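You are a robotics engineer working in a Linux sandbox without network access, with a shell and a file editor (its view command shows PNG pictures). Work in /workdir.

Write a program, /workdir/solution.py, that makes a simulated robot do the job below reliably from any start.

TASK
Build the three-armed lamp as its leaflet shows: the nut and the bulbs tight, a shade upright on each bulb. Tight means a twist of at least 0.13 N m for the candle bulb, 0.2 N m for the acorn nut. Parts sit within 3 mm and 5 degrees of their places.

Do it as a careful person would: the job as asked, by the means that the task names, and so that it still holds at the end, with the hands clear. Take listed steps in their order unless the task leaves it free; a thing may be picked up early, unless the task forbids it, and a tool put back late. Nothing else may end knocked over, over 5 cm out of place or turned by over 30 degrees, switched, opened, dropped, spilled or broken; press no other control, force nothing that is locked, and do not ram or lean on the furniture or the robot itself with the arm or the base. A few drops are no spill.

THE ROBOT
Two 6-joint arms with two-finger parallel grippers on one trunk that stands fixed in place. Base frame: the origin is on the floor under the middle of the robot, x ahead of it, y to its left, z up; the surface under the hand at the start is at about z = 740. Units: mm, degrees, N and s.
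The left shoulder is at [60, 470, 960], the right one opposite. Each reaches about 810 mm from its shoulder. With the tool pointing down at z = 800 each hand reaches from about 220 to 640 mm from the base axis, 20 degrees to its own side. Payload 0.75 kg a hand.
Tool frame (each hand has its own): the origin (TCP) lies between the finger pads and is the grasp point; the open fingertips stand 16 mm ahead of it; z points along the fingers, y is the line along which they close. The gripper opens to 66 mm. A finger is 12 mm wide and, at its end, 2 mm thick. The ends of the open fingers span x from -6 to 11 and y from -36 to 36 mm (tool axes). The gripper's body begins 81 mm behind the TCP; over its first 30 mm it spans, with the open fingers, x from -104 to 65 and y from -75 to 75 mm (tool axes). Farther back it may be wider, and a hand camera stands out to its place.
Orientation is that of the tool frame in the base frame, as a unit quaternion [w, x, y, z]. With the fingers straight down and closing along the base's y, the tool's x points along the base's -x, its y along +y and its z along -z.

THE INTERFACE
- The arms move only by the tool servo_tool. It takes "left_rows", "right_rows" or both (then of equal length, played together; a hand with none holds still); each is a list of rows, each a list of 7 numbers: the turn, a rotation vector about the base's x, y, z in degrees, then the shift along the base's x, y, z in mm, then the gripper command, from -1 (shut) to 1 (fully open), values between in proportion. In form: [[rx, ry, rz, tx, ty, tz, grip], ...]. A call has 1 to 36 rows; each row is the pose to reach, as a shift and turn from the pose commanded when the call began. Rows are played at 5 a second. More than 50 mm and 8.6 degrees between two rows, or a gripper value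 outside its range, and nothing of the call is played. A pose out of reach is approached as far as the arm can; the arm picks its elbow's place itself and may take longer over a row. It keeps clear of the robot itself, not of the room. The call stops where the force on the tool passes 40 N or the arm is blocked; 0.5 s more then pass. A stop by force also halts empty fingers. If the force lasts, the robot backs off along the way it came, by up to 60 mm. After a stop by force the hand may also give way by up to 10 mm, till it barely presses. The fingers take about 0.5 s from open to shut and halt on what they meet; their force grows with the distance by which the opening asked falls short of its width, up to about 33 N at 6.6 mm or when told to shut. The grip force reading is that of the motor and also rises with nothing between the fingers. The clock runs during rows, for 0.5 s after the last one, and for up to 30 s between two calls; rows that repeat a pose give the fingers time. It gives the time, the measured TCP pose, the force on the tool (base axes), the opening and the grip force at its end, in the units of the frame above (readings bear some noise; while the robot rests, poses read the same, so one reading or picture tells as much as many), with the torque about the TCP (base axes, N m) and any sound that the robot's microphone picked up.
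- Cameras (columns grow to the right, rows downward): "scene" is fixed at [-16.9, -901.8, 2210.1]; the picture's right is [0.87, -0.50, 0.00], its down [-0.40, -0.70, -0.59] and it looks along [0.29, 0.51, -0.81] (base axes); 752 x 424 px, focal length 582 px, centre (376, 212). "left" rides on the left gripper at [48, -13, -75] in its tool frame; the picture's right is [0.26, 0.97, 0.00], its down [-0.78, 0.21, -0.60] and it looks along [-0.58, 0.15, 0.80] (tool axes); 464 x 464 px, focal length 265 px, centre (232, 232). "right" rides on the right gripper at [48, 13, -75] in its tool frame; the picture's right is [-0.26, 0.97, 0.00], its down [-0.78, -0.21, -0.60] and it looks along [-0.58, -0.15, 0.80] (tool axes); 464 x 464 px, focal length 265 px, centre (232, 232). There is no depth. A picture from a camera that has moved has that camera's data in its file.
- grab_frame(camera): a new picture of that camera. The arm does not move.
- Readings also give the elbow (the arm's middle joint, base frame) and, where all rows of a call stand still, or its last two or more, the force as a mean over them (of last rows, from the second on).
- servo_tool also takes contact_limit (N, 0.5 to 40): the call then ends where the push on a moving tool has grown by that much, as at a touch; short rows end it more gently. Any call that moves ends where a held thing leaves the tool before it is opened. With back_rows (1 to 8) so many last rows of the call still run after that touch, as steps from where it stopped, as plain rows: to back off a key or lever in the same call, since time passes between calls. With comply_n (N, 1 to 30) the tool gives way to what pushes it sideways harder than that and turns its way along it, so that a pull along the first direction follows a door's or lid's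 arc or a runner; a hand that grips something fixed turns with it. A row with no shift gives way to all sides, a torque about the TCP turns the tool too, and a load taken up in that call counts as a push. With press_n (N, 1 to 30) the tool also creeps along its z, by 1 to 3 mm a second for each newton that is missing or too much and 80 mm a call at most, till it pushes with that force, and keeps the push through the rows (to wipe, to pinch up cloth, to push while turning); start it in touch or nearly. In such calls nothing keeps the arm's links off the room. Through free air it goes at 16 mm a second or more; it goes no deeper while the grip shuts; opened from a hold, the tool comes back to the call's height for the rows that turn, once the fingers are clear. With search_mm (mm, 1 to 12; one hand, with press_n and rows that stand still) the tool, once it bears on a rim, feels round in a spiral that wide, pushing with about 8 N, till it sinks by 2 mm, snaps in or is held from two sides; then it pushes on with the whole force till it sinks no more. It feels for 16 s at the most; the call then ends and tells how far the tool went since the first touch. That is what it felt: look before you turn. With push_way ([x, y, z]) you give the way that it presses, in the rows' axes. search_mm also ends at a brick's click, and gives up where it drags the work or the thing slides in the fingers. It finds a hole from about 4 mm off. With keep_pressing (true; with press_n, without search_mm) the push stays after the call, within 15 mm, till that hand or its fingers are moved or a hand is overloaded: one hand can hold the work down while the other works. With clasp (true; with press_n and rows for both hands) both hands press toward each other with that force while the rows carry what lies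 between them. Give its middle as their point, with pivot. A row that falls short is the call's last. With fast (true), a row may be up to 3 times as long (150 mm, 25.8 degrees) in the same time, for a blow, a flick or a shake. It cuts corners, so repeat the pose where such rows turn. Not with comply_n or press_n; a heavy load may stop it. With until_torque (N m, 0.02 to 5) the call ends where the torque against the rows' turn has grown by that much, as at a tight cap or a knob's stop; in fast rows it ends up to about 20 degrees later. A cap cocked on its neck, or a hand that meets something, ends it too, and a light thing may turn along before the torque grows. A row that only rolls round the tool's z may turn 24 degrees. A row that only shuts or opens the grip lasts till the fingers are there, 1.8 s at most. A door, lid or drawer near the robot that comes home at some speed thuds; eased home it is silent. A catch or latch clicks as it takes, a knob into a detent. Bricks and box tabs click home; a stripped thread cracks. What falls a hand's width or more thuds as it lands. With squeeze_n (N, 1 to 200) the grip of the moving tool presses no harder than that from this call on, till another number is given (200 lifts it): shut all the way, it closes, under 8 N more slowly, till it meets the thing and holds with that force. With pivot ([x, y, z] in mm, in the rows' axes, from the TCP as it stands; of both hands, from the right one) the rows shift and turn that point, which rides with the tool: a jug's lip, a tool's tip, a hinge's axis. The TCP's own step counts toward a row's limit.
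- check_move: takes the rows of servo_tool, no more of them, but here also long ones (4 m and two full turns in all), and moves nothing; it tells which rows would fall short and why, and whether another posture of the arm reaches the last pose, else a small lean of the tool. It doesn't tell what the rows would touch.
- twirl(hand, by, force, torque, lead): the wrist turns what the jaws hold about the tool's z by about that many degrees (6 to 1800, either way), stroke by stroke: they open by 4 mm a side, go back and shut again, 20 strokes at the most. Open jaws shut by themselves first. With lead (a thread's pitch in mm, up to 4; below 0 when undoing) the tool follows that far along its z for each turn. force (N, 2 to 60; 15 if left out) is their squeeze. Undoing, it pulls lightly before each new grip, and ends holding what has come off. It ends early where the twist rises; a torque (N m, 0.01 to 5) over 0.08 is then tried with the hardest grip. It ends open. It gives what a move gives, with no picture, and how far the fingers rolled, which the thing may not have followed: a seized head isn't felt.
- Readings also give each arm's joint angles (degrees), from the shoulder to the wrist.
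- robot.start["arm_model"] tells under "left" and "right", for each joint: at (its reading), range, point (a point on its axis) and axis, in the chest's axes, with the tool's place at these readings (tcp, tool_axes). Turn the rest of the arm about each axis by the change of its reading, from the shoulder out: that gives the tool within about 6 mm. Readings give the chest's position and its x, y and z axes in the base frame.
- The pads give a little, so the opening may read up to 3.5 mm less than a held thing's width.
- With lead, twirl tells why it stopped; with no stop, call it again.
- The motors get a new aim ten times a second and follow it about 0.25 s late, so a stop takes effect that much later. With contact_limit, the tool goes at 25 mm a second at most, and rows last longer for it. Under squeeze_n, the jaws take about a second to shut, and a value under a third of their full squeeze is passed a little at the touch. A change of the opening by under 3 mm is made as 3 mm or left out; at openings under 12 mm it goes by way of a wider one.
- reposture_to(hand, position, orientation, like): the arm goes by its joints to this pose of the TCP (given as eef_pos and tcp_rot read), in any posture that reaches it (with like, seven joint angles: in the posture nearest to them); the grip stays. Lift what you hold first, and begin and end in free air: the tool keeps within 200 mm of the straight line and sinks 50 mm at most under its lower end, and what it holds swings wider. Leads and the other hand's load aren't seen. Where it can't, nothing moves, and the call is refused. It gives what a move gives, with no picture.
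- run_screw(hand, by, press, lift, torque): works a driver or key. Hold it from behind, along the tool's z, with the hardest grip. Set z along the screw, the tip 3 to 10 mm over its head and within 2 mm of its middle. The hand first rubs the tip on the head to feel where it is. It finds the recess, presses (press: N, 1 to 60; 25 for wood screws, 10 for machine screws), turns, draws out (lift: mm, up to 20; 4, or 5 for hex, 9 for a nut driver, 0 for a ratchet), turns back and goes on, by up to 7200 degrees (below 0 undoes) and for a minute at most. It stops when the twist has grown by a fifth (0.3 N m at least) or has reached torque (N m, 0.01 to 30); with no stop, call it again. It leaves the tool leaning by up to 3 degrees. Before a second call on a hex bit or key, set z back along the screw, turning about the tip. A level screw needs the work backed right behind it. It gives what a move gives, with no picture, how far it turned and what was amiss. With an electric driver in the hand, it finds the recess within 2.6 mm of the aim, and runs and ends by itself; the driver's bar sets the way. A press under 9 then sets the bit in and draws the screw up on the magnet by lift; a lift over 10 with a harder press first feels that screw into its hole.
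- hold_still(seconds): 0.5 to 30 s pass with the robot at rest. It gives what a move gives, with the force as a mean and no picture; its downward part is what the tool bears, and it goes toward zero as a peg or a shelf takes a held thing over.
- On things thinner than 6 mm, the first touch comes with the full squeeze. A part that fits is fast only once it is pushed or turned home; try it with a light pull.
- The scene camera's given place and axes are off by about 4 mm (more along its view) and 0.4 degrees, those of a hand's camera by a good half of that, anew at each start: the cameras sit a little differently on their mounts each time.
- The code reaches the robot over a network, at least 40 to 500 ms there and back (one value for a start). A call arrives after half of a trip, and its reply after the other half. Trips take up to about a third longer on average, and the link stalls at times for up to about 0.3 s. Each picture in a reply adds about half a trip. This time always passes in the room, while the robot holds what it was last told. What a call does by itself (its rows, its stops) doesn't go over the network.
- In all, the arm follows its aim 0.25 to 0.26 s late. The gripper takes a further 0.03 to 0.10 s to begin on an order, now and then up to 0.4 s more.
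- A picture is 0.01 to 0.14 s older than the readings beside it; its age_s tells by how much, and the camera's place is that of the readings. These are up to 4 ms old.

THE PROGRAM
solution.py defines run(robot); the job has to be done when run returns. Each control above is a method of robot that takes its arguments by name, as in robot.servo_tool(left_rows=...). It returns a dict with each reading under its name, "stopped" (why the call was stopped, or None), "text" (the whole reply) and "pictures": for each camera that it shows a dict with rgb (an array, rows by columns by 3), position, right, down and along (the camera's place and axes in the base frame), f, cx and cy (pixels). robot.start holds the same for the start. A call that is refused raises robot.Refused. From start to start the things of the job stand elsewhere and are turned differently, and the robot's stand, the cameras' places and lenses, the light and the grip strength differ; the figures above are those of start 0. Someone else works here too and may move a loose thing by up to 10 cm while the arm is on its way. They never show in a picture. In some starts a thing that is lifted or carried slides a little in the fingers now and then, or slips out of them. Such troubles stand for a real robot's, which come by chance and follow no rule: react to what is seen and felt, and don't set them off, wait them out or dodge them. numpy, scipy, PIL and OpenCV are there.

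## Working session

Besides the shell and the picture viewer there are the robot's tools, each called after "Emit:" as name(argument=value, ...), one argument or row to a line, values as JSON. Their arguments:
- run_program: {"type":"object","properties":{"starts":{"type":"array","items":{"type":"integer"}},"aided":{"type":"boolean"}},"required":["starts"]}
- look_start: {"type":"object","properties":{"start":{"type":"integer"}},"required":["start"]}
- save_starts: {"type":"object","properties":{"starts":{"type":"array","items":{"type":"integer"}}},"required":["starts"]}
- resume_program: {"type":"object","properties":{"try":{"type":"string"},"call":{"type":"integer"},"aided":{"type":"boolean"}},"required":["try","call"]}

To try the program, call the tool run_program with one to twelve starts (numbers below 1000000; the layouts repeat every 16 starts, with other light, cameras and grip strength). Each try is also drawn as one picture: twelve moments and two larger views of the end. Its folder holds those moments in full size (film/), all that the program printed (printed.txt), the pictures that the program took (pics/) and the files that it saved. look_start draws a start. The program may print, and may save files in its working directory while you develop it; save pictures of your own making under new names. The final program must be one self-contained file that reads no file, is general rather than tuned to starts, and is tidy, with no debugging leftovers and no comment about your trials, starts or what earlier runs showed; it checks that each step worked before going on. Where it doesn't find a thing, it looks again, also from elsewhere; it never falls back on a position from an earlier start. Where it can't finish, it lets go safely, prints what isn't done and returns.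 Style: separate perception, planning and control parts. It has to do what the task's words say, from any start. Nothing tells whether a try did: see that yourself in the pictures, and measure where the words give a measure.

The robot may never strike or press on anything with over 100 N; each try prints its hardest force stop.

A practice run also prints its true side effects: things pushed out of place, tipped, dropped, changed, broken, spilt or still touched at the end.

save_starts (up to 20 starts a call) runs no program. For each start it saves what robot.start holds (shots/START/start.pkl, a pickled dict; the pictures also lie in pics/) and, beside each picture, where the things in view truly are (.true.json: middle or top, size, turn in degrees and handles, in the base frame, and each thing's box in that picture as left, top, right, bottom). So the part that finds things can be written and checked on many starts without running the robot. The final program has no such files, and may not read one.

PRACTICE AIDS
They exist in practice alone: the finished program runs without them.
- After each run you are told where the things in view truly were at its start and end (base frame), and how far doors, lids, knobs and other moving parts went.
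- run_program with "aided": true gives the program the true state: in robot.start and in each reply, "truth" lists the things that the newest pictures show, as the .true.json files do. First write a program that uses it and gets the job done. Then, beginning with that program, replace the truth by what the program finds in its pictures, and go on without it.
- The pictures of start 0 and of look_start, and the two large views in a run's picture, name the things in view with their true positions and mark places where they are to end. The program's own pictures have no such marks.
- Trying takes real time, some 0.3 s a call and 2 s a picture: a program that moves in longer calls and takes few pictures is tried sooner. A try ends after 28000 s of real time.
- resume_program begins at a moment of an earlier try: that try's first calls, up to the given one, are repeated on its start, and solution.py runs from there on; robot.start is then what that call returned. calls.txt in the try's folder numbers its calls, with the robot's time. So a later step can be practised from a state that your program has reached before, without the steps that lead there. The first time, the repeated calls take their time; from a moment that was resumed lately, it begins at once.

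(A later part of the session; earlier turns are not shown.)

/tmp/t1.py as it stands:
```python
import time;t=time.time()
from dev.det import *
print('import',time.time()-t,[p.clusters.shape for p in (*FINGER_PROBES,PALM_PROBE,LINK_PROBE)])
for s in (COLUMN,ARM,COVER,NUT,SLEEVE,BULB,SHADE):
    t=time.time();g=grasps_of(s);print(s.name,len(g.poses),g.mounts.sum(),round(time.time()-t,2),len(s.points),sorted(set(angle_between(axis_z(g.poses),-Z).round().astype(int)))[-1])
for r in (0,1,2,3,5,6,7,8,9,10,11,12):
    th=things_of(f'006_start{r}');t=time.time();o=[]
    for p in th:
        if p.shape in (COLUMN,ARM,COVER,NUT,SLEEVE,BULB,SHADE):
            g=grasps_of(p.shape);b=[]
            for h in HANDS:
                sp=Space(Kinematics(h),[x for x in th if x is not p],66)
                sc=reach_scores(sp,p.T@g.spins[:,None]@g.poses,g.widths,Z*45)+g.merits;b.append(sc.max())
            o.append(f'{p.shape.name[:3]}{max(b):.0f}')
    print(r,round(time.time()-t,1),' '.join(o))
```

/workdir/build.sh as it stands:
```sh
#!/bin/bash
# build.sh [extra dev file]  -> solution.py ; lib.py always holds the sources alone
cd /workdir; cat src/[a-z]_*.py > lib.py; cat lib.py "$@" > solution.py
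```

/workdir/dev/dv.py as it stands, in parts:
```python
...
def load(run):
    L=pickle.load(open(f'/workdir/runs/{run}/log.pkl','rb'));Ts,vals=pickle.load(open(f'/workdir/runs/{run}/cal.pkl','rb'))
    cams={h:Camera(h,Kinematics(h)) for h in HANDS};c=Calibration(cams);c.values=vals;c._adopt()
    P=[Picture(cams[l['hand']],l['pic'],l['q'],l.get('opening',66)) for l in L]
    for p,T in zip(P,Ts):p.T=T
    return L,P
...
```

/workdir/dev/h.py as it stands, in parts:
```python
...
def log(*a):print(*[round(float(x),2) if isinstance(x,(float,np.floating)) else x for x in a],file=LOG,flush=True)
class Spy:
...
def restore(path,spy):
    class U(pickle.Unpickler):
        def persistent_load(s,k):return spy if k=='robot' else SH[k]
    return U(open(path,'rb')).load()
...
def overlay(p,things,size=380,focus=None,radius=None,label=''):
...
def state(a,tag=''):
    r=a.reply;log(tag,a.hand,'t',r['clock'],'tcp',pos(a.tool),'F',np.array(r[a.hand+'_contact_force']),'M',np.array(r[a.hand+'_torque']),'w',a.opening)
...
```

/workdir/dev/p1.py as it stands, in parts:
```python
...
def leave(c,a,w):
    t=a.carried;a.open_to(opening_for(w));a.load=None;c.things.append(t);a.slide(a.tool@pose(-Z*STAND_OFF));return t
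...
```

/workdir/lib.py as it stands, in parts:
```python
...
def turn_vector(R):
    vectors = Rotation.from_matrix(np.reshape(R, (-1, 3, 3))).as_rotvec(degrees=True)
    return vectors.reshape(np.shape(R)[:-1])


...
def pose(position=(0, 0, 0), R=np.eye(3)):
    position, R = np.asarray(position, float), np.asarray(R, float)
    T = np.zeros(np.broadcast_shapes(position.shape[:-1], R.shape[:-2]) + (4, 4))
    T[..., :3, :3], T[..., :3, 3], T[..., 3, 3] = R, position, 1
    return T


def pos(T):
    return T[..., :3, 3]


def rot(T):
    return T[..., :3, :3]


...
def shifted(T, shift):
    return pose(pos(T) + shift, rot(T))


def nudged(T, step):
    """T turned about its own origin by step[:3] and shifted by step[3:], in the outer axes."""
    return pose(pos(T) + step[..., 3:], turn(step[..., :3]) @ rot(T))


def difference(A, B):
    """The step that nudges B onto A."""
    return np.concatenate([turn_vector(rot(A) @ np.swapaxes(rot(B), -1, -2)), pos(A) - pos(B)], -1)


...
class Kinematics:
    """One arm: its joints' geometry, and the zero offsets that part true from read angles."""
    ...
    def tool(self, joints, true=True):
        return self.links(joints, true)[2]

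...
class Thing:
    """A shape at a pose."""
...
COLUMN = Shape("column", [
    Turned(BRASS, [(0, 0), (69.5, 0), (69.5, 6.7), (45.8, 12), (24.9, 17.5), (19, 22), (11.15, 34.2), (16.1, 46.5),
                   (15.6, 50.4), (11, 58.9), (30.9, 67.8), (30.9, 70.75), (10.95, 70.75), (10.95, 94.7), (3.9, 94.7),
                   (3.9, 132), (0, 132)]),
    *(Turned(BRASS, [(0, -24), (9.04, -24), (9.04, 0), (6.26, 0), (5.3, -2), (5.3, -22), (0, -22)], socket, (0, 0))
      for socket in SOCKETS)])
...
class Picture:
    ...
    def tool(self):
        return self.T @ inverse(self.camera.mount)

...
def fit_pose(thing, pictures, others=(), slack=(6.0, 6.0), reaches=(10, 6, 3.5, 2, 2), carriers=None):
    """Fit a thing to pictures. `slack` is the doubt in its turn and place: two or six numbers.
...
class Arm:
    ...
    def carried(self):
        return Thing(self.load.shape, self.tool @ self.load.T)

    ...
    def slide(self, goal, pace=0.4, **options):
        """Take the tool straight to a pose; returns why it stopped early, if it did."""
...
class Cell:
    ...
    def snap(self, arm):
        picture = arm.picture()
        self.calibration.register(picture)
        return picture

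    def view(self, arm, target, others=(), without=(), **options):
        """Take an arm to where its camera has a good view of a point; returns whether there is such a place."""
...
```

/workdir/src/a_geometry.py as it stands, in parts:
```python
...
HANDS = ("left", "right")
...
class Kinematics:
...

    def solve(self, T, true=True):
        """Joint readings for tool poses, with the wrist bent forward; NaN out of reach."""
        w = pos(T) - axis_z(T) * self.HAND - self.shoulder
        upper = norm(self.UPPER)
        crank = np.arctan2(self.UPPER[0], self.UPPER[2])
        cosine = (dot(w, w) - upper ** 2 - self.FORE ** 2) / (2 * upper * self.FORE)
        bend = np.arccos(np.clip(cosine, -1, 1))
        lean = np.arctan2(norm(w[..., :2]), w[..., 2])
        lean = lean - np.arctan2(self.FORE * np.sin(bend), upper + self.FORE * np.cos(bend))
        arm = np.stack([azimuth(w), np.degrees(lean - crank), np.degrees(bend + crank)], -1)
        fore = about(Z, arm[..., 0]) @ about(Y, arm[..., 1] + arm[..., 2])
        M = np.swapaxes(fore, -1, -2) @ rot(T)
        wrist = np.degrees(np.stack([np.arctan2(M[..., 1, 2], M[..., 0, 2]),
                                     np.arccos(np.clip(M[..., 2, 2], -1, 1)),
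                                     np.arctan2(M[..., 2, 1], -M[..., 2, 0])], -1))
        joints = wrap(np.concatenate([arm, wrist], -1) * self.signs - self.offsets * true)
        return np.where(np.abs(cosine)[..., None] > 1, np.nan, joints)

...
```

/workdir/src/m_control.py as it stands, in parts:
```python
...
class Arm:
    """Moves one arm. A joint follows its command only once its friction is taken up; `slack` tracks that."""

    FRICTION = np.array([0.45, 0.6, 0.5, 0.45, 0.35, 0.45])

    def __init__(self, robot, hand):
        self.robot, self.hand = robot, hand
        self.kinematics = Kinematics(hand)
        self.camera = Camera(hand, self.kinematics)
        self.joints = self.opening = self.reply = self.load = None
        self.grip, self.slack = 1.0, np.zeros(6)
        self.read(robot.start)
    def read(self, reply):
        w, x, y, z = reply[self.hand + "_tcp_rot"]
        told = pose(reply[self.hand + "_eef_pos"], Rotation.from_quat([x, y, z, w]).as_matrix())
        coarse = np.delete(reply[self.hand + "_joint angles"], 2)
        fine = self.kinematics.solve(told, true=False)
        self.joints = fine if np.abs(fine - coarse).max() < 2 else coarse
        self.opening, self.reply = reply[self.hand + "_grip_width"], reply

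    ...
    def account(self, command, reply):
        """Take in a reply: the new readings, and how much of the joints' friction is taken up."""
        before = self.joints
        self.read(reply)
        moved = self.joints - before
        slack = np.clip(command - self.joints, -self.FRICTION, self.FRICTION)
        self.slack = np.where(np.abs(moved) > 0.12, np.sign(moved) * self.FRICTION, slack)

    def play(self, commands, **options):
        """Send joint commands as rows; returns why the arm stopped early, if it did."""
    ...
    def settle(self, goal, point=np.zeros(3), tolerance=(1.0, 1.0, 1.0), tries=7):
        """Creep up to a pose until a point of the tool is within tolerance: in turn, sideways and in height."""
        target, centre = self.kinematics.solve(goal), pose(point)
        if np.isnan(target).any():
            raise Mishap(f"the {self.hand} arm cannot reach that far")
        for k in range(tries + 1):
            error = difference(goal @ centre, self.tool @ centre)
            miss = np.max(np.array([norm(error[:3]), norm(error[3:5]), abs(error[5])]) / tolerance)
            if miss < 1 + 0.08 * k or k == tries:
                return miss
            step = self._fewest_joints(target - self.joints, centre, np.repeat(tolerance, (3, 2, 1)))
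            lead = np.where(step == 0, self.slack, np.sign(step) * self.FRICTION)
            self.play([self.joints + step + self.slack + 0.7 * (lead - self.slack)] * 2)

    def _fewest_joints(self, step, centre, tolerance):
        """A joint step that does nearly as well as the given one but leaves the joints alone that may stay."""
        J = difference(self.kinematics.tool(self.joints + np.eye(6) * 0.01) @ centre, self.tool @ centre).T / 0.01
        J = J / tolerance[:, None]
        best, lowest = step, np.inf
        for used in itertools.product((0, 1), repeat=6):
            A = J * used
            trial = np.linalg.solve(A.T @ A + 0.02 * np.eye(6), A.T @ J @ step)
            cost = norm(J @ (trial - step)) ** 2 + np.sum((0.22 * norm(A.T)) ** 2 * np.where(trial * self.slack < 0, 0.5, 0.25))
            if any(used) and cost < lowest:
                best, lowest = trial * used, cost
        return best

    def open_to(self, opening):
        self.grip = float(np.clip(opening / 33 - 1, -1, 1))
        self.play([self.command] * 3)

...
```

```bash
cd /workdir && cat > /tmp/t3.py <<'EOF'
from dev.dv import *
for r in (5,8):
    R=pickle.load(open(f'runs/008_start{r}/rec.pkl','rb'))
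    tags=np.array([x[0] for x in R]);C=np.array([x[2] for x in R]);Q=np.array([x[3] for x in R]);lag=C-Q;mv=np.diff(Q,axis=0,prepend=Q[:1])
    half=len(R)//2
    for p in (0,1):
      for h in (0,1):
        sl=np.arange(half)+p*half;st=sl[tags[sl]=='stair']
        sg=np.array([1,1,-1,1,1,1]);up=lag[st[[6,7,8,31,32,33,34]],h].mean(0);dn=lag[st[19:23],h].mean(0)
        print(r,p,h,'F',(up-dn)/2*sg,'mid',(up+dn)/2,'wait',abs(mv[sl[tags[sl]=='wait'],h]).mean(0))
    if r==5:
        for k in range(0,48):print(tags[k],lag[k,0],mv[k,0])
EOF
python /tmp/t3.py
```

```text
5 0 0 F [0.83 0.55 0.4  0.62 0.14 0.37] mid [ 0.1   1.22 -0.96 -1.36  0.16  0.56] wait [0.01 0.03 0.07 0.01 0.06 0.02]
5 0 1 F [0.32 0.58 0.6  0.14 0.27 0.28] mid [ 0.78  0.03  0.41 -1.4  -1.04  1.52] wait [0.01 0.02 0.03 0.01 0.03 0.02]
5 1 0 F [0.23 0.72 0.44 0.23 0.07 0.08] mid [-0.42 -0.52 -0.29  2.28  0.29 -2.4 ] wait [0.01 0.04 0.07 0.04 0.06 0.05]
5 1 1 F [0.31 0.6  0.33 0.24 0.01 0.28] mid [-0.01 -2.08  2.65 -1.33 -2.89  2.02] wait [0.01 0.02 0.07 0.06 0.06 0.06]
long [-0.29  1.53 -1.65 -1.3  -0.04  0.43] [0. 0. 0. 0. 0. 0.]
wait [-0.3   1.6  -1.77 -1.25  0.11  0.53] [ 0.01 -0.06  0.12 -0.05 -0.15 -0.1 ]
wait [-0.3   1.6  -1.77 -1.25  0.11  0.53] [0. 0. 0. 0. 0. 0.]
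stair [-0.09  1.71 -1.86 -1.2   0.29  0.76] [-0.06  0.03 -0.05  0.1  -0.03 -0.08]
stair [ 0.05  1.85 -1.98 -1.05  0.43  0.91] [ 0.01  0.02 -0.03 -0.    0.01  0.01]
stair [ 0.3   1.77 -1.77 -1.17  0.19  1.06] [-0.1   0.23 -0.37  0.27  0.39 -0.01]
stair [ 0.44  1.78 -1.65 -0.97  0.06  1.16] [ 0.02  0.14 -0.27 -0.05  0.28  0.05]
stair [ 0.64  1.6  -1.22 -0.98 -0.34  1.23] [-0.05  0.33 -0.58  0.16  0.55  0.08]
stair [ 0.82  1.81 -1.49 -0.93 -0.08  1.33] [-0.04 -0.06  0.11  0.1  -0.11  0.05]
stair [ 0.96  1.73 -1.22 -0.78 -0.37  1.32] [ 0.01  0.22 -0.42  0.    0.44  0.16]
stair [ 1.11  1.83 -1.26 -0.72  0.07  1.03] [ 0.    0.05 -0.11  0.08 -0.29  0.45]
stair [ 1.26  1.97 -1.4  -0.61  0.38  0.97] [ 0.    0.01 -0.01  0.05 -0.17  0.21]
stair [ 1.11  1.82 -1.25 -0.76  0.23  0.82] [0. 0. 0. 0. 0. 0.]
stair [ 0.96  1.67 -1.1  -0.91  0.08  0.67] [0. 0. 0. 0. 0. 0.]
stair [ 0.78  1.49 -0.88 -0.96 -0.16  0.46] [ 0.03  0.03 -0.07 -0.1   0.09  0.05]
stair [ 0.66  1.27 -0.61 -1.21 -0.31  0.47] [-0.03  0.07 -0.12  0.1   0.   -0.16]
stair [ 0.51  1.15 -0.52 -1.32 -0.36  0.68] [ 0.   -0.03  0.06 -0.05 -0.11 -0.35]
stair [ 0.37  1.23 -0.81 -1.51  0.12  0.49] [-0.02 -0.23  0.44  0.04 -0.62  0.04]
stair [ 0.23  1.12 -0.74 -1.66  0.01  0.35] [-0.   -0.03  0.08  0.   -0.05 -0.01]
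stair [ 0.06  1.04 -0.7  -1.76 -0.    0.3 ] [ 0.01 -0.07  0.11 -0.05 -0.13 -0.1 ]
stair [-0.12  0.84 -0.44 -1.8  -0.25  0.08] [ 0.04  0.05 -0.1  -0.11  0.1   0.06]
stair [-0.35  0.97 -0.81 -1.74  0.21  0.32] [ 0.08 -0.28  0.52 -0.21 -0.62 -0.39]
stair [-0.49  0.84 -0.68 -1.89  0.06  0.18] [-0.01 -0.02  0.02  0.    0.   -0.01]
stair [-0.65  0.76 -0.64 -1.99  0.04  0.13] [ 0.01 -0.07  0.11 -0.05 -0.13 -0.1 ]
stair [-0.82  0.55 -0.37 -2.04 -0.22  0.06] [ 0.02  0.06 -0.12 -0.1   0.11 -0.08]
stair [-0.94  0.55 -0.54 -1.98  0.17  0.39] [-0.03 -0.15  0.31 -0.21 -0.54 -0.48]
stair [-0.77  0.84 -0.95 -1.88  0.59  0.59] [-0.02 -0.14  0.26  0.05 -0.28 -0.05]
stair [-0.65  0.96 -1.03 -1.63  0.66  0.68] [ 0.03  0.03 -0.07 -0.11  0.09  0.06]
stair [-0.47  1.14 -1.25 -1.58  0.89  0.89] [-0.03 -0.03  0.07  0.11 -0.09 -0.06]
stair [-0.32  1.31 -1.43 -1.43  1.06  1.05] [-0.01 -0.02  0.03  0.   -0.01 -0.01]
stair [-0.2   1.41 -1.47 -1.12  0.71  0.52] [ 0.03  0.04 -0.11 -0.16  0.49  0.68]
stair [ 0.    1.39 -1.33 -1.08  0.53  0.72] [-0.05  0.17 -0.29  0.11  0.33 -0.05]
stair [ 0.15  1.54 -1.5  -0.93  0.71  0.76] [ 0.   -0.    0.02 -0.   -0.03  0.11]
stair [ 0.32  1.68 -1.6  -0.83  0.74  0.7 ] [-0.01  0.02 -0.05  0.05  0.12  0.21]
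stair [ 0.48  1.72 -1.58 -0.73  0.72  0.74] [-0.01  0.11 -0.18  0.05  0.16  0.1 ]
stair [ 0.72  1.67 -1.4  -0.85  0.5   0.78] [-0.09  0.2  -0.33  0.27  0.38  0.11]
stair [ 0.89  1.73 -1.37 -0.75  0.47  0.93] [-0.02  0.09 -0.17  0.05  0.18  0.  ]
stair [ 1.07  1.73 -1.27 -0.71  0.33  0.77] [-0.03  0.15 -0.25  0.11  0.29  0.31]
rand [ 1.19  1.67 -0.89 -0.74  0.04  1.07] [-0.03 -0.03  0.07  0.1  -0.09 -0.05]
rand [-0.34  1.15 -1.07 -1.08 -0.37  0.67] [-0.1   0.36 -0.7  -0.17  0.03  0.18]
rand [ 0.3   0.54 -1.39 -0.89 -0.14  0.71] [-0.    0.68 -0.19 -0.83 -0.55  0.11]
rand [ 0.05  0.42 -0.89 -0.89  0.34  0.9 ] [-0.21  0.03  0.05  1.04 -1.36  0.87]
rand [ 0.88  0.79 -0.89 -0.91  0.49  0.58] [ 0.42  0.55  0.25 -0.82 -0.15  0.78]
rand [ 0.55  0.3  -0.44 -1.19  1.51  0.31] [ 0.03 -0.33  0.77 -0.06 -0.79  0.09]
rand [ 1.06  0.17  0.39 -1.61  1.37  0.09] [ 0.19 -0.3   0.45 -0.51 -0.33  0.87]
rand [ 0.41  0.72  0.25 -1.28  1.25  0.3 ] [-0.24 -0.11  0.54  0.57 -0.4   0.97]
rand [ 0.33  0.32 -0.59 -1.29  1.27 -0.01] [ 0.19 -0.01 -0.09 -0.97  0.33  1.01]
rand [ 0.18  0.65 -1.21 -0.86  0.82  0.07] [-1.43 -0.06  0.21 -0.35  0.4   0.05]
8 0 0 F [0.33 0.76 0.35 0.17 0.06 0.18] mid [ 0.25 -0.01 -1.15 -0.78  0.39  0.32] wait [0.02 0.04 0.07 0.02 0.05 0.03]
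8 0 1 F [0.19 0.57 0.6  0.15 0.22 0.17] mid [ 0.76 -0.15  0.55 -1.48 -0.99  1.48] wait [0.02 0.03 0.04 0.02 0.06 0.04]
8 1 0 F [ 0.39  0.71  0.4  -0.05  0.05  0.27] mid [-0.57 -0.68  0.5   3.28 -0.28 -3.38] wait [0.02 0.02 0.05 0.09 0.05 0.06]
8 1 1 F [0.25 0.57 0.29 0.21 0.05 0.29] mid [ 0.   -2.09  2.71 -1.47 -2.83  2.07] wait [0.02 0.04 0.05 0.04 0.06 0.07]
```

```bash
cd /workdir && cat > /tmp/t3.py <<'EOF'
from dev.cs import *
C=pickle.load(open('runs/008_start5/calls.pkl','rb'));R=pickle.load(open('runs/008_start5/rec.pkl','rb'));K=Kinematics('left')
print({k:v for k,v in C[5][3].items() if k.startswith('left')})
E=[]
for (n,k,kw,o),r in zip(C,R):
    q=np.delete(o['left_joint angles'],2);w,x,y,z=o['left_tcp_rot'];T=pose(o['left_eef_pos'],Rotation.from_quat([x,y,z,w]).as_matrix());E.append(difference(K.tool(q),T))
    if n<39 or 60<n<66:print(n,r[0],r[2][0],q,E[-1])
E=np.array(E);print(E.mean(0),E.std(0))
EOF
python /tmp/t3.py | cut -c1-170
```

```text
{'left_eef_pos': [480.2, 111.3, 885.4], 'left_tcp_rot': [-0.014, 0.152, 0.987, -0.057], 'left_contact_force': [-9.1, 7.8, 8.1], 'left_torque': [-0.25, 0.04, -0.18], 'left
1 long [38. 45. 55.  5. 78. 20.] [38.3 43.5 56.6  6.3 78.1 19.5] [ 0.03  0.03 -0.09 -0.13 -0.08 -0.06]
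2 wait [38. 45. 55.  5. 78. 20.] [38.3 43.5 56.6  6.3 78.1 19.5] [ 0.04  0.15  0.02 -0.23 -0.08 -0.06]
3 wait [38. 45. 55.  5. 78. 20.] [38.3 43.5 56.6  6.3 78.1 19.4] [ 0.04  0.14 -0.08 -0.23 -0.08 -0.06]
4 stair [38.15 45.15 54.85  5.15 78.15 20.15] [38.3 43.6 56.4  6.3 78.1 19.4] [ 0.09  0.04 -0.08 -0.05 -0.54  0.03]
5 stair [38.3 45.3 54.7  5.3 78.3 20.3] [38.3 43.6 56.4  6.3 78.1 19.4] [ 0.09  0.04 -0.08 -0.05 -0.44  0.03]
6 stair [38.45 45.45 54.55  5.45 78.45 20.45] [38.2 43.9 56.   6.6 78.5 19.4] [ 0.1   0.1  -0.07 -0.08 -0.52 -0.48]
7 stair [38.6 45.6 54.4  5.6 78.6 20.6] [38.1 43.9 55.9  6.6 78.6 19.4] [-0.04  0.01  0.03  0.61  0.15  0.03]
8 stair [38.75 45.75 54.25  5.75 78.75 20.75] [38.1 44.2 55.4  6.8 79.1 19.4] [-0.07  0.02 -0.09  0.11 -0.24 -0.1 ]
9 stair [38.9 45.9 54.1  5.9 78.9 20.9] [38.1 44.2 55.3  6.8 79.1 19.5] [-0.02 -0.07 -0.11  0.45 -0.51  0.43]
10 stair [39.05 46.05 53.95  6.05 79.05 21.05] [38.1 44.4 55.   6.8 79.5 19.7] [ 0.02 -0.02 -0.05  0.25 -0.22  0.04]
11 stair [39.2 46.2 53.8  6.2 79.2 21.2] [38.1 44.4 55.   6.9 79.2 20.1] [ 0.03  0.01 -0.09 -0.02 -0.01  0.01]
12 stair [39.35 46.35 53.65  6.35 79.35 21.35] [38.1 44.4 55.   7.  79.  20.3] [-0.03  0.02 -0.09 -0.07 -0.2   0.06]
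13 stair [39.2 46.2 53.8  6.2 79.2 21.2] [38.1 44.4 55.   7.  79.  20.3] [-0.03  0.02 -0.09 -0.07 -0.2   0.06]
14 stair [39.05 46.05 53.95  6.05 79.05 21.05] [38.1 44.4 55.   7.  79.  20.3] [-0.03  0.02 -0.09 -0.07 -0.2   0.06]
15 stair [38.9 45.9 54.1  5.9 78.9 20.9] [38.1 44.5 54.9  7.  79.1 20.3] [-0.08  0.11 -0.1  -0.11 -0.28 -0.39]
16 stair [38.75 45.75 54.25  5.75 78.75 20.75] [38.1 44.5 54.9  7.  79.  20.1] [-0.04  0.   -0.17 -0.13 -0.19 -0.38]
17 stair [38.6 45.6 54.4  5.6 78.6 20.6] [38.1 44.5 54.9  7.  79.  19.9] [-0.02  0.11 -0.02 -0.33 -0.19 -0.38]
18 stair [38.45 45.45 54.55  5.45 78.45 20.45] [38.1 44.3 55.3  6.9 78.4 19.9] [ 0.1   0.03 -0.1  -0.11  0.04 -0.53]
19 stair [38.3 45.3 54.7  5.3 78.3 20.3] [38.1 44.2 55.4  6.9 78.3 19.9] [ 0.04 -0.05 -0.09  0.03 -0.08  0.02]
20 stair [38.15 45.15 54.85  5.15 78.15 20.15] [38.1 44.2 55.4  6.9 78.3 19.8] [ 0.05  0.06 -0.09 -0.07 -0.08 -0.08]
21 stair [38. 45. 55.  5. 78. 20.] [38.1 44.2 55.4  6.8 78.3 19.8] [ 0.02  0.01 -0.1   0.14  0.19 -0.12]
22 stair [37.85 44.85 55.15  4.85 77.85 19.85] [38.1 43.9 56.   6.7 77.6 19.4] [-0.08  0.07 -0.01  0.35  0.47 -0.34]
23 stair [37.7 44.7 55.3  4.7 77.7 19.7] [38.1 43.9 55.9  6.7 77.7 19.4] [-0.08  0.07 -0.02  0.42  0.31  0.08]
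24 stair [37.55 44.55 55.45  4.55 77.55 19.55] [38.2 43.9 55.9  6.5 77.7 19.4] [ 0.09  0.07 -0.05  0.09  0.11 -0.1 ]
25 stair [37.4 44.4 55.6  4.4 77.4 19.4] [38.2 43.9 55.9  6.5 77.7 19.3] [-0.01  0.08 -0.02 -0.01  0.01 -0.1 ]
26 stair [37.25 44.25 55.75  4.25 77.25 19.25] [38.2 43.7 56.2  6.2 77.2 18.8] [ 0.04 -0.   -0.08 -0.02  0.02  0.41]
27 stair [37.4 44.4 55.6  4.4 77.4 19.4] [38.2 43.6 56.4  6.2 77.  18.8] [ 0.11  0.01 -0.07 -0.05  0.07  0.35]
28 stair [37.55 44.55 55.45  4.55 77.55 19.55] [38.2 43.6 56.4  6.2 77.  18.8] [-0.    0.03 -0.07 -0.05 -0.03  0.35]
29 stair [37.7 44.7 55.3  4.7 77.7 19.7] [38.2 43.6 56.4  6.2 77.  18.8] [ 0.11  0.01 -0.07 -0.05  0.07  0.35]
30 stair [37.85 44.85 55.15  4.85 77.85 19.85] [38.2 43.6 56.5  6.3 76.9 18.8] [ 0.04  0.07 -0.04 -0.32 -0.24 -0.13]
31 stair [38. 45. 55.  5. 78. 20.] [38.1 43.7 56.3  6.3 77.5 19.3] [-0.05  0.21 -0.07  0.12  0.29 -0.13]
32 stair [38.15 45.15 54.85  5.15 78.15 20.15] [38.1 43.8 56.1  6.3 77.7 19.4] [-0.03  0.08  0.02  0.15  0.15  0.03]
33 stair [38.3 45.3 54.7  5.3 78.3 20.3] [38.1 43.8 56.   6.3 77.8 19.4] [-0.03  0.07 -0.1   0.21  0.09  0.65]
34 stair [38.45 45.45 54.55  5.45 78.45 20.45] [38.1 43.9 55.9  6.3 77.9 19.7] [ 0.02  0.06 -0.04  0.37  0.01  0.1 ]
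35 stair [38.6 45.6 54.4  5.6 78.6 20.6] [38.1 43.9 55.9  6.3 78.  19.9] [0.07 0.04 0.05 0.09 0.31 0.19]
36 stair [38.75 45.75 54.25  5.75 78.75 20.75] [38.  44.1 55.5  6.6 78.4 19.9] [ 0.01  0.01 -0.06  0.26  0.16  0.53]
37 stair [38.9 45.9 54.1  5.9 78.9 20.9] [38.  44.2 55.4  6.6 78.5 19.9] [ 0.05 -0.02 -0.08  0.22  0.18  0.08]
38 stair [39.05 46.05 53.95  6.05 79.05 21.05] [38.  44.4 55.1  6.8 78.9 20.2] [ 0.04  0.13 -0.12 -0.39 -0.17 -0.13]
61 rand [41.87 45.04 53.97  3.25 76.98 26.61] [39.1 46.1 54.9  3.1 76.6 27.1] [ 0.04 -0.02  0.02  0.27  0.22  0.29]
62 rand [41.9  44.52 53.07  4.24 77.3  26.35] [41.9 45.6 54.3  4.9 77.3 26.1] [-0.03  0.14 -0.13  0.18  0.36  0.38]
63 mid [36.08 47.2  51.49  0.7  79.92 22.26] [39.7 46.5 52.5  3.6 78.8 22.5] [-0.04  0.07 -0.   -0.04 -0.18 -0.33]
64 wait [36.08 47.2  51.49  0.7  79.92 22.26] [39.7 46.5 52.5  3.5 78.8 22.5] [ 0.04  0.   -0.02  0.08 -0.02 -0.35]
65 mid [41.61 46.91 56.68 -6.32 78.78 19.92] [42.2 44.5 55.  -4.  76.9 20.8] [-0.01  0.05 -0.13 -0.08  0.22 -0.55]
[-0.01  0.01 -0.06 -0.02 -0.04 -0.03] [0.06 0.07 0.06 0.25 0.27 0.33]
```

```bash
cd /workdir && python - <<'EOF'
s=open('src/m_control.py').read()
s=s.replace("""        coarse = np.delete(reply[self.hand + "_joint angles"], 2)
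        fine = self.kinematics.solve(told, true=False)
        self.joints = fine if np.abs(fine - coarse).max() < 2 else coarse
""","""        coarse = np.delete(reply[self.hand + "_joint angles"], 2)
        J = self.kinematics.jacobian(coarse, true=False)
        self.joints = coarse + np.linalg.solve(J.T @ J + np.eye(6), J.T @ difference(told, self.kinematics.tool(coarse, False)))
""").replace("""        J = difference(self.kinematics.tool(self.joints + np.eye(6) * 0.01) @ centre, self.tool @ centre).T / 0.01
        J = J / tolerance[:, None]
""","""        J = self.kinematics.jacobian(self.joints, centre) / tolerance[:, None]
""")
open('src/m_control.py','w').write(s)
s=open('src/a_geometry.py').read()
s=s.replace("""    def solve(self, T, true=True):""","""    def jacobian(self, joints, seat=np.eye(4), true=True):
        \"\"\"How a frame that rides on the tool moves with the joints.\"\"\"
        return difference(self.tool(joints + np.eye(6) / 100, true) @ seat, self.tool(joints, true) @ seat).T * 100

    def solve(self, T, true=True):""")
open('src/a_geometry.py','w').write(s)
EOF
./build.sh; cat > /tmp/t3.py <<'EOF'
from dev.cs import *
import types
C=pickle.load(open('runs/008_start8/calls.pkl','rb'));R=pickle.load(open('runs/008_start8/rec.pkl','rb'))
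h=1;a=Arm(types.SimpleNamespace(start=C[0][3]),HANDS[h]);Q=[]
for c in C:a.read(c[3]);Q.append(a.joints)
Q=np.array(Q);Cm=np.array([r[2][h] for r in R]);K=a.kinematics
for k in list(range(3,30))+list(range(38,50))+list(range(62,70)):
    print(R[k][0],R[k][1],'dc',Cm[k]-Cm[k-1],'mv',Q[k]-Q[k-1],'lag',difference(K.tool(Cm[k]),K.tool(Q[k])).round(1))
EOF
python /tmp/t3.py | cut -c1-170
```

```text
stair 1 dc [ 0.15  0.15 -0.15  0.15  0.15  0.15] mv [-0.01 -0.01  0.01  0.03  0.01  0.07] lag [-0.7 -1.1  0.1  0.1 -0.2 -1.1]
stair 1 dc [ 0.15  0.15 -0.15  0.15  0.15  0.15] mv [ 0.06  0.01  0.02  0.33  0.32 -0.03] lag [-0.8 -1.4  0.   1.6  0.4 -1. ]
stair 1 dc [ 0.15  0.15 -0.15  0.15  0.15  0.15] mv [ 0.01  0.02 -0.03  0.01  0.04  0.01] lag [-0.7 -1.3 -0.   1.3  1.6 -1.2]
stair 1 dc [ 0.15  0.15 -0.15  0.15  0.15  0.15] mv [ 0.25 -0.01 -0.02 -0.01  0.02 -0.  ] lag [-0.7 -1.1 -0.4  1.5  1.6 -1.5]
stair 1 dc [ 0.15  0.15 -0.15  0.15  0.15  0.15] mv [ 0.03 -0.03  0.01  0.34  0.25  0.21] lag [-0.8 -1.2 -0.1  2.6  2.2 -1.7]
stair 1 dc [ 0.15  0.15 -0.15  0.15  0.15  0.15] mv [0.16 0.   0.01 0.01 0.01 0.23] lag [-0.7 -1.  -0.1  2.7  2.7 -1.8]
stair 1 dc [ 0.15  0.15 -0.15  0.15  0.15  0.15] mv [ 0.03  0.27 -0.16  0.31  0.13 -0.04] lag [-0.8 -1.2 -0.1  2.6  2.8 -1.1]
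stair 1 dc [ 0.15  0.15 -0.15  0.15  0.15  0.15] mv [ 0.27 -0.02  0.02  0.01  0.03  0.11] lag [-0.8 -1.1 -0.4  3.   2.8 -1.3]
stair 1 dc [ 0.15  0.15 -0.15  0.15  0.15  0.15] mv [ 0.01  0.22 -0.26  0.38  0.27  0.29] lag [-0.9 -1.2  0.   3.   2.8 -1.3]
stair 1 dc [-0.15 -0.15  0.15 -0.15 -0.15 -0.15] mv [ 0.02  0.1  -0.09  0.    0.13  0.  ] lag [-0.9 -1.5  0.1  3.3  1.4 -1.1]
stair 1 dc [-0.15 -0.15  0.15 -0.15 -0.15 -0.15] mv [ 0.01  0.02 -0.03 -0.42 -0.01  0.12] lag [-0.6 -1.5  0.1  2.8  1.2 -1.1]
stair 1 dc [-0.15 -0.15  0.15 -0.15 -0.15 -0.15] mv [-0.   -0.04  0.03 -0.05 -0.08  0.01] lag [-0.7 -1.5  0.2  2.8 -0.  -1.1]
stair 1 dc [-0.15 -0.15  0.15 -0.15 -0.15 -0.15] mv [-0.05 -0.01 -0.02 -0.02 -0.44 -0.52] lag [-0.9 -1.4 -0.3  1.5 -1.7 -1. ]
stair 1 dc [-0.15 -0.15  0.15 -0.15 -0.15 -0.15] mv [-0.24 -0.04  0.04  0.03  0.01 -0.23] lag [-1.  -1.6 -0.2  1.6 -1.8 -0.8]
stair 1 dc [-0.15 -0.15  0.15 -0.15 -0.15 -0.15] mv [-0.03  0.04 -0.02 -0.51  0.01 -0.06] lag [-0.6 -1.6 -0.3  0.9 -1.4 -0.8]
stair 1 dc [-0.15 -0.15  0.15 -0.15 -0.15 -0.15] mv [-0.05 -0.01  0.02  0.    0.   -0.03] lag [-0.7 -1.8 -0.2  1.2 -2.4 -0.6]
stair 1 dc [-0.15 -0.15  0.15 -0.15 -0.15 -0.15] mv [-0.14 -0.2   0.24 -0.26 -0.58  0.05] lag [-0.8 -1.4 -0.1  0.1 -2.6 -0.5]
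stair 1 dc [-0.15 -0.15  0.15 -0.15 -0.15 -0.15] mv [-0.2  -0.12  0.15 -0.   -0.05 -0.02] lag [-0.8 -1.5  0.1  0.6 -2.6 -0.2]
stair 1 dc [-0.15 -0.15  0.15 -0.15 -0.15 -0.15] mv [-0.29 -0.02  0.01  0.   -0.   -0.29] lag [-0.9 -1.7  0.2  0.3 -2.4 -0.1]
stair 1 dc [-0.15 -0.15  0.15 -0.15 -0.15 -0.15] mv [-0.2  -0.32  0.13 -0.22 -0.33 -0.44] lag [-1.  -1.4 -0.1 -0.6 -2.2 -1.2]
stair 1 dc [-0.15 -0.15  0.15 -0.15 -0.15 -0.15] mv [-0.23 -0.15  0.09 -0.02 -0.03 -0.21] lag [-1.1 -1.5  0.  -0.4 -2.1 -1.4]
stair 1 dc [-0.15 -0.15  0.15 -0.15 -0.15 -0.15] mv [ 0.   -0.08  0.25 -0.42 -0.22  0.06] lag [-0.8 -1.5 -0.  -0.3 -2.  -0.6]
stair 1 dc [-0.15 -0.15  0.15 -0.15 -0.15 -0.15] mv [-0.13  0.   -0.    0.01  0.1  -0.07] lag [-0.8 -1.7  0.1  0.  -2.5 -0.5]
stair 1 dc [ 0.15  0.15 -0.15  0.15  0.15  0.15] mv [ 0.01 -0.15  0.05 -0.04  0.02  0.01] lag [-0.8 -1.5  0.   0.1 -1.  -1.2]
stair 1 dc [ 0.15  0.15 -0.15  0.15  0.15  0.15] mv [ 0.    0.    0.02  0.   -0.    0.  ] lag [-0.7 -1.3 -0.  -0.   0.3 -1.3]
stair 1 dc [ 0.15  0.15 -0.15  0.15  0.15  0.15] mv [ 0.14  0.01 -0.03  0.14  0.06  0.22] lag [-0.7 -1.2  0.   0.2  0.5 -1.5]
stair 1 dc [ 0.15  0.15 -0.15  0.15  0.15  0.15] mv [ 0.02 -0.04 -0.03  0.23  0.15  0.01] lag [-0.8 -1.2  0.   0.7  1.2 -1.9]
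rand 1 dc [ 0.91  0.66 -0.49 -0.89 -0.44  0.03] mv [ 0.86  0.73 -0.49 -0.61 -0.1   0.05] lag [-0.9 -1.7  0.2  4.4  2.  -0.8]
rand 2 dc [ 0.29  0.73 -0.09  0.96 -0.47  0.25] mv [ 0.29  0.64 -0.09  0.49 -0.69  0.21] lag [-0.7 -1.2 -0.   2.8  2.9 -1.6]
rand 1 dc [-0.71 -0.15 -0.11  0.38  0.15  0.25] mv [-0.1  -0.05 -0.02  0.51 -0.    0.12] lag [-0.8 -1.3 -0.7  4.3 -0.8 -0.6]
rand 2 dc [ 0.94  0.55  0.19 -0.22  1.02  1.37] mv [ 0.54  0.38 -0.1  -0.34  1.24  1.74] lag [-0.8 -1.   0.   2.6  1.3 -3. ]
rand 1 dc [-0.9   0.28  0.3   0.49 -0.83 -0.46] mv [-0.51  0.33  0.01  0.41 -0.9  -0.03] lag [-0.9 -0.6  0.   1.6 -1.3 -4.1]
rand 2 dc [ 1.11  0.92  0.44 -1.54  0.04  0.48] mv [ 0.59  0.75  0.28 -1.28 -0.06  0.01] lag [-1.3 -0.5  0.2 -0.1  0.1 -5.6]
rand 1 dc [ 0.03  1.4   0.13 -0.44 -0.26 -0.76] mv [ 0.02  1.31  0.17 -0.29 -0.18 -0.32] lag [-1.4 -0.5  0.8  0.4 -0.  -5.9]
rand 2 dc [-0.2   1.1  -0.3  -0.51  0.17  0.72] mv [ 0.06  1.23  0.03 -0.77  0.01  0.11] lag [-1.1 -0.8 -0.1  1.7 -0.1 -3.7]
rand 1 dc [-0.12 -0.75  0.61 -0.9  -0.5   0.43] mv [-0.03  0.04  0.06 -0.74 -0.33  0.39] lag [-1.  -1.2 -0.2  0.2 -1.9 -1.7]
rand 2 dc [ 0.49 -0.53  0.99  0.51  0.59  0.82] mv [ 0.13 -0.36  0.94  0.31  0.7   0.61] lag [-0.8 -1.4 -0.1 -0.7  0.4 -1.2]
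rand 1 dc [-1.    0.18 -0.4  -0.72 -0.73  0.19] mv [-0.33 -0.09  0.08 -0.66 -0.88  0.53] lag [-0.8 -1.4 -0.4  2.5 -2.2 -0.4]
rand 2 dc [-1.66  0.86  0.24  0.3   0.26  0.27] mv [-1.67  0.08 -0.03  0.07  0.37  0.27] lag [-1.  -0.4 -0.5  0.7 -2.2 -6. ]
mid 6 dc [ -2.   -10.84   4.7    4.23   3.59   2.02] mv [-1.78 -9.91  3.68  4.1   3.69  1.58] lag [-0.7 -1.4 -0.9 -0.7 -1.4 -1. ]
wait 1 dc [0. 0. 0. 0. 0. 0.] mv [-0.01  0.01 -0.01  0.01  0.05  0.04] lag [-0.7 -1.5 -0.8 -0.6 -1.3 -1. ]
mid 6 dc [ 2.44 -3.58  1.04  0.33  2.99 -3.89] mv [ 1.95 -3.68  1.01  0.49  2.93 -3.09] lag [-1.  -1.3  0.4 -1.4  0.4 -1.9]
wait 1 dc [0. 0. 0. 0. 0. 0.] mv [ 0.02 -0.01  0.01 -0.01  0.01 -0.04] lag [-1.  -1.3  0.4 -1.3  0.4 -1.9]
mid 6 dc [-2.32  3.92  0.88 -2.91 -2.52  2.3 ] mv [-1.61  3.03  0.98 -3.01 -2.61  2.  ] lag [-1.2 -0.5 -0.5 -0.3 -2.8 -6.1]
wait 1 dc [0. 0. 0. 0. 0. 0.] mv [-0.01 -0.    0.02 -0.   -0.   -0.  ] lag [-1.2 -0.5 -0.5 -0.2 -2.7 -6. ]
mid 6 dc [ 3.64 -6.55  0.89  0.98  4.38 -1.93] mv [ 2.84 -5.78  1.01  1.07  4.11 -1.43] lag [-1.1 -1.2  0.6 -1.2  0.7 -1.3]
wait 1 dc [0. 0. 0. 0. 0. 0.] mv [ 0.01  0.01 -0.01 -0.    0.05  0.  ] lag [-1.  -1.2  0.6 -1.1  0.7 -1.3]
```

```bash
cd /workdir && python - <<'EOF'
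s=open('src/m_control.py').read()
s=s.replace("FRICTION = np.array([0.45, 0.6, 0.5, 0.45, 0.35, 0.45])","FRICTION = np.array([0.28, 0.58, 0.42, 0.12, 0.08, 0.2])")
a=s.index("            step = self._fewest_joints");b=s.index("    def open_to")
s=s[:a]+"""            step = target - self.joints
            lead = np.where(np.abs(step) < 0.08, self.slack, np.sign(step) * self.FRICTION)
            self.play([self.joints + 0.9 * step + self.slack + 0.8 * (lead - self.slack)])

"""+s[b:]
s=s.replace("np.abs(moved) > 0.12","np.abs(moved) > 0.13")
open('src/m_control.py','w').write(s)
EOF
./build.sh dev/h.py dev/p1.py dev/t1.py
```

```text
(no output)
```

Emit:
resume_program(
  try="006_start5",
  call=37,
)

```text
start 5: the program ran to its end; ended at 99 s after 35 calls; force stops 0; side effects: none; picture: runs/009_start5/film.png
truly, at the start (base frame, mm): lamp column middle [466.0, 77.0, 807.0], turned 178.0 degrees; lamp arm middle [508.0, 343.0, 805.0], turned 70.0 degrees; candle sleeve middle [390.0, -324.0, 764.0], turned 154.0 degrees; small red shade middle [609.0, -153.0, 778.0], turned 13.0 degrees; lamp arm middle [570.0, 320.0, 805.0], turned 70.0 degrees; candle sleeve middle [617.0, 20.0, 764.0], turned 120.0 degrees; small red shade middle [682.0, -345.0, 778.0], turned -16.0 degrees; lamp arm middle [415.0, 491.0, 783.0], turned -160.0 degrees; candle sleeve middle [569.0, -274.0, 764.0], turned -145.0 degrees; small red shade middle [480.0, -250.0, 778.0], turned -90.0 degrees; column cover middle [443.0, -146.0, 748.0], turned 130.0 degrees; candle bulb middle [363.0, 193.0, 757.0], turned -79.0 degrees; candle bulb middle [316.0, 305.0, 757.0], turned -125.0 degrees; candle bulb middle [627.0, 161.0, 757.0], turned -66.0 degrees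; acorn nut middle [446.0, -68.0, 753.0], turned -37.0 degrees; sleeve board middle [370.0, -185.0, 753.0], turned -90.0 degrees
truly, at the end (base frame, mm): lamp column middle [458.0, 80.0, 807.0], turned -171.0 degrees; lamp arm middle [508.0, 343.0, 805.0], turned 70.0 degrees; small red shade middle [609.0, -153.0, 778.0], turned 13.0 degrees; lamp arm middle [570.0, 320.0, 805.0], turned 70.0 degrees; candle sleeve middle [617.0, 20.0, 764.0], turned 120.0 degrees; small red shade middle [682.0, -345.0, 778.0], turned -16.0 degrees; lamp arm middle [415.0, 491.0, 783.0], turned -160.0 degrees; candle sleeve middle [569.0, -274.0, 764.0], turned -145.0 degrees; column cover middle [443.0, -146.0, 748.0], turned 130.0 degrees; candle bulb middle [363.0, 193.0, 757.0], turned -79.0 degrees; candle bulb middle [316.0, 305.0, 757.0], turned -125.0 degrees; candle bulb middle [627.0, 161.0, 757.0], turned -66.0 degrees; acorn nut middle [446.0, -68.0, 753.0], turned -37.0 degrees; sleeve board middle [370.0, -185.0, 753.0], turned -90.0 degrees; bulb rack middle [385.0, 340.0, 751.0], turned -90.0 degrees; arm rack middle [568.0, 314.0, 767.0], turned 70.0 degrees
```

```bash
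cd /workdir && cat $(ls -d runs/*_start5 | tail -1)/log.txt
```

```text
/workdir/runs/009_start5 2 2853
pick column 8.0 left lean 0.14
standoff err [  2.09   1.26   0.16  -1.65   3.63 -10.15]
reg [-0.01 -0.19 -0.19  0.51  1.41  0.61] refit [ 0.15 -0.08 -0.96 -0.01  0.23  0.22] 0.64 1.0
slide err [ 0.37  0.46  0.18 -0.53  0.3  -5.32]
slide err [ 0.16  0.27  0.04 -1.79  1.33 -6.33]
settle 1.3 5 [ 0.06 -0.28 -0.24  0.23  0.11 -1.56]
before left t 53.3 tcp [465.03  75.93 862.99] F [ 4.4 -4.1  2. ] M [-0.02  0.06 -0.03] w 24.0
shut left t 55.3 tcp [464.62  75.94 862.2 ] F [-2.2  2.2  0.7] M [-0.23 -0.12 -0.05] w 7.6
checkpoint a call 50 clock 55.3
lifted left t 57.1 tcp [459.64  78.7  879.59] F [-10.4   9.7 -18.7] M [-0.14 -0.07  0.01] w 7.2
   call 52 servo_tool {} | stopped in row 4 (left hand): the held thing left the tool; the commanded pose is now the measured one | left joints allow a turn about the tool's z of: [210.0, -130.0] / stopped in row 4 (left hand): the held thing left the tool; the commanded pose is now the measured one
   call 53 hold_still {'seconds': 1.0} | None | 
   call 55 hold_still {'seconds': 1.0} | None | 
weigh [[-3.2  3.3 -1.5]
 [ 4.4 -3.7 11.9]] [ 0.6 -0.2  5.2]
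reg [-0.06 -0.03 -0.02  0.24  0.35  0.02]
reg [ 0.05 -0.04  0.    0.42  0.11  0.24]
inhand [-0.68 -0.79  1.44 -2.01  0.96  1.36] [0.19 0.21]
over left t 79.5 tcp [363.64   0.16 867.77] F [-0.1 -0.1  1. ] M [ 0.03  0.04 -0.03] w 0.0
   call 62 servo_tool {'press_n': 3, 'push_way': [0, 0, -1]} | None | left joints allow a turn about the tool's z of: [290.0, -50.0]
pressed left t 81.1 tcp [364.94  -2.03 861.13] F [ 0.6 -0.9  2.1] M [ 0.03  0.04 -0.05] w 0.0
[364.76  -4.37 737.74]
   call 66 hold_still {'seconds': 1.0} | None | 
   call 68 hold_still {'seconds': 1.0} | None | 
weigh [[ 1.3 -0.5 -2.8]
 [ 1.2 -2.6  1.3]] [ 1.25 -1.55 -0.75]
placed [-0.66 -0.6  -2.18  3.3  -5.24 -2.19] [0.01 0.01]
checkpoint b call 72 clock 99.0
```

View /workdir/runs/009_start5/film.png

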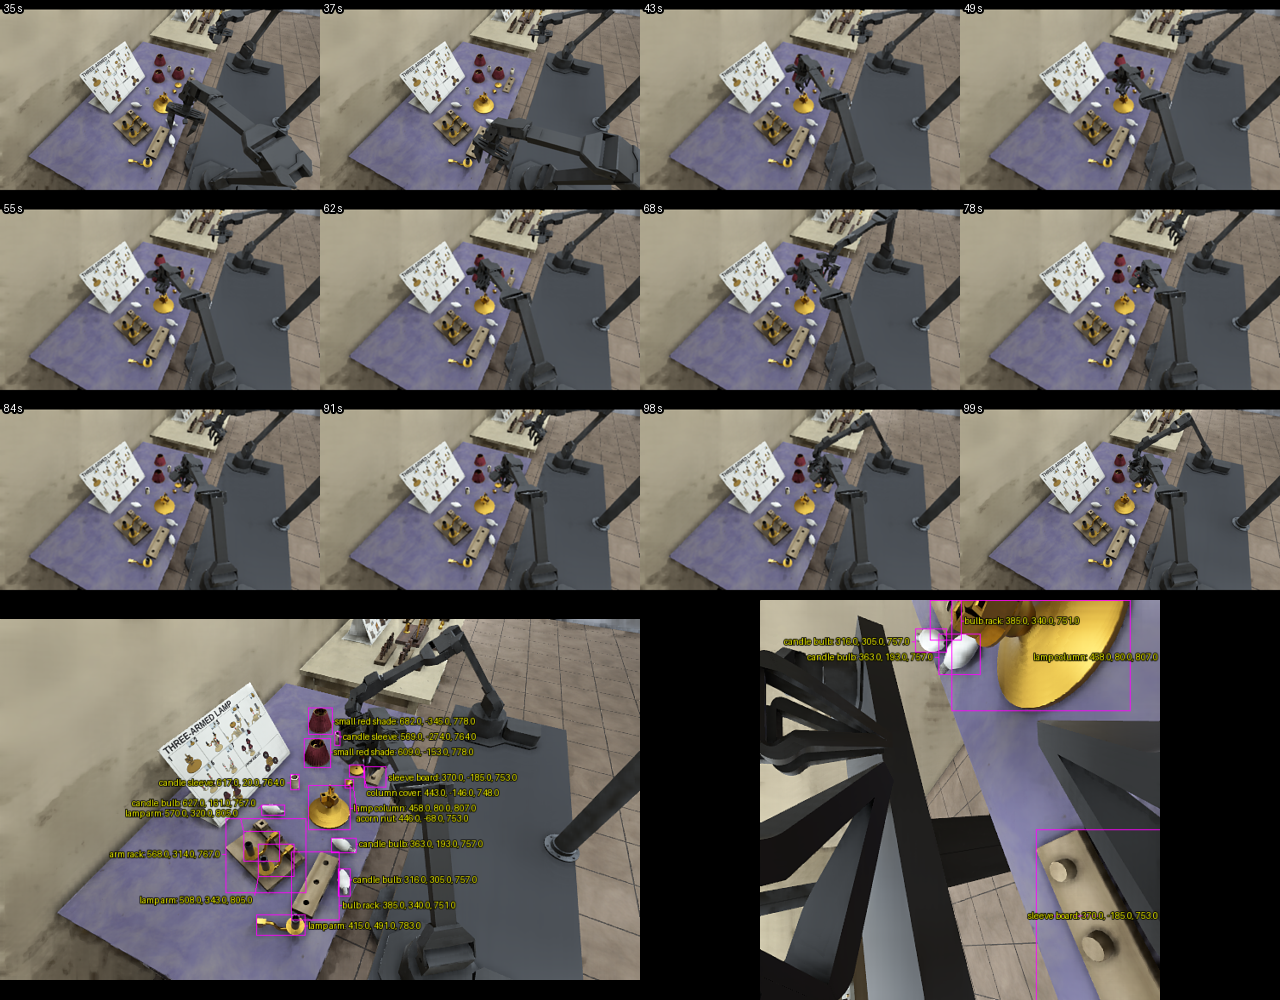

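```bash
cd /workdir && python - <<'EOF'
import pickle
for n,k,kw,o in pickle.load(open('runs/009_start5/calls.pkl','rb')):
    if 49<=n<=55:print(n,k,o['clock'],o['left_eef_pos'],o['left_contact_force'],o['left_grip_width'],o['left_grasp_force'],[round(x,1) for x in kw.get('left_rows',[[0]])[-1]],[x for x in o if not x.startswith(('left','right','chest'))])
EOF
python -c "
import json,glob
for t in json.load(open(glob.glob('/workdir/shots/5/pics/*scene*.true.json')[0]))['things'][:2]:print(t)"
```

```text
49 servo_tool 53.3 [467.5, 74.8, 863.9] [4.4, -4.1, 2.0] 24.0 0.0 [1.0, 1.0, 0.1, -4.0, 4.3, -8.0, -0.3] ['stopped', 'text', 'clock']
50 servo_tool 55.3 [467.1, 74.8, 863.1] [-2.2, 2.2, 0.7] 7.6 33.4 [0.0, 0.0, 0.0, 0.0, 0.0, 0.0, -1.0] ['stopped', 'text', 'clock']
51 servo_tool 57.1 [462.1, 77.6, 880.4] [-10.4, 9.7, -18.7] 7.2 33.5 [-1.2, -1.2, -0.1, 2.9, -2.9, 45.1, -1.0] ['stopped', 'text', 'clock']
52 servo_tool 58.4 [467.0, 73.1, 912.3] [-0.6, 0.9, -2.6] 0.0 25.2 [0.0, -0.0, 0.1, -0.3, 0.3, 20.0, -1.0] ['stopped', 'text', 'clock', 'stopped in row 4 (left hand)']
53 hold_still 60.0 [466.7, 73.4, 912.7] [-3.2, 3.3, -1.5] 0.0 25.3 [0] ['stopped', 'text', 'clock']
54 servo_tool 61.8 [462.9, 77.0, 889.5] [2.9, -3.9, 12.8] 0.0 25.1 [1.9, 2.2, 0.0, -7.2, 5.3, -39.7, -1.0] ['stopped', 'text', 'clock']
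55 hold_still 63.4 [462.9, 77.0, 889.5] [4.4, -3.7, 11.9] 0.0 25.4 [0] ['stopped', 'text', 'clock']
{'name': 'lamp column', 'centre': [466.0, 77.0, 807.0], 'size': [140.0, 140.0, 133.0], 'yaw': 178.0, 'tilt': 0, 'foot_top_z': [740.0, 873.0], 'box': [360, 193, 409, 245]}
{'name': 'lamp arm', 'centre': [508.0, 343.0, 805.0], 'size': [120.0, 46.0, 89.0], 'yaw': 70.0, 'tilt': 1, 'foot_top_z': [759.0, 850.0], 'box': [303, 264, 345, 302]}
```

```bash
cd /workdir && cat > dev/t1.py <<'EOF'
@guarded
def run(robot):
    spy=Spy(robot,50);c=restore('/workdir/runs/009_start5/a.ck',spy);a,b=c.arms
    c.view(b,a.carried.middle,distance=260);T0=a.tool;col=a.carried
    def look(tag):
        ps=[c.snap(b),c.snap(a)];f=fit_pose(a.carried,ps,[],(8,8),(14,9,6,3,2));log(tag,'col',pos(f.T),turn_vector(rot(f.T)),'vs held',difference(f.T,a.carried.T),f.shares)
        for p in ps:overlay(p,[Thing(COLUMN,f.T)])
    look('start')
    for k in range(6):
        a.play([a.kinematics.solve(shifted(a.tool,np.array([-6,-3,0])*j))+a.slack for j in (1,2,3)]);state(a,'drag')
        if k in(2,5):look('drag')
    for k in range(3):
        a.slide(nudged(a.tool,np.array([0,0,15,0,0,0.])));state(a,'turn')
    look('turned')
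    leave(c,a,7.8);state(a,'left')
EOF
./build.sh dev/h.py dev/p1.py dev/t1.py
```

```text
(no output)
```

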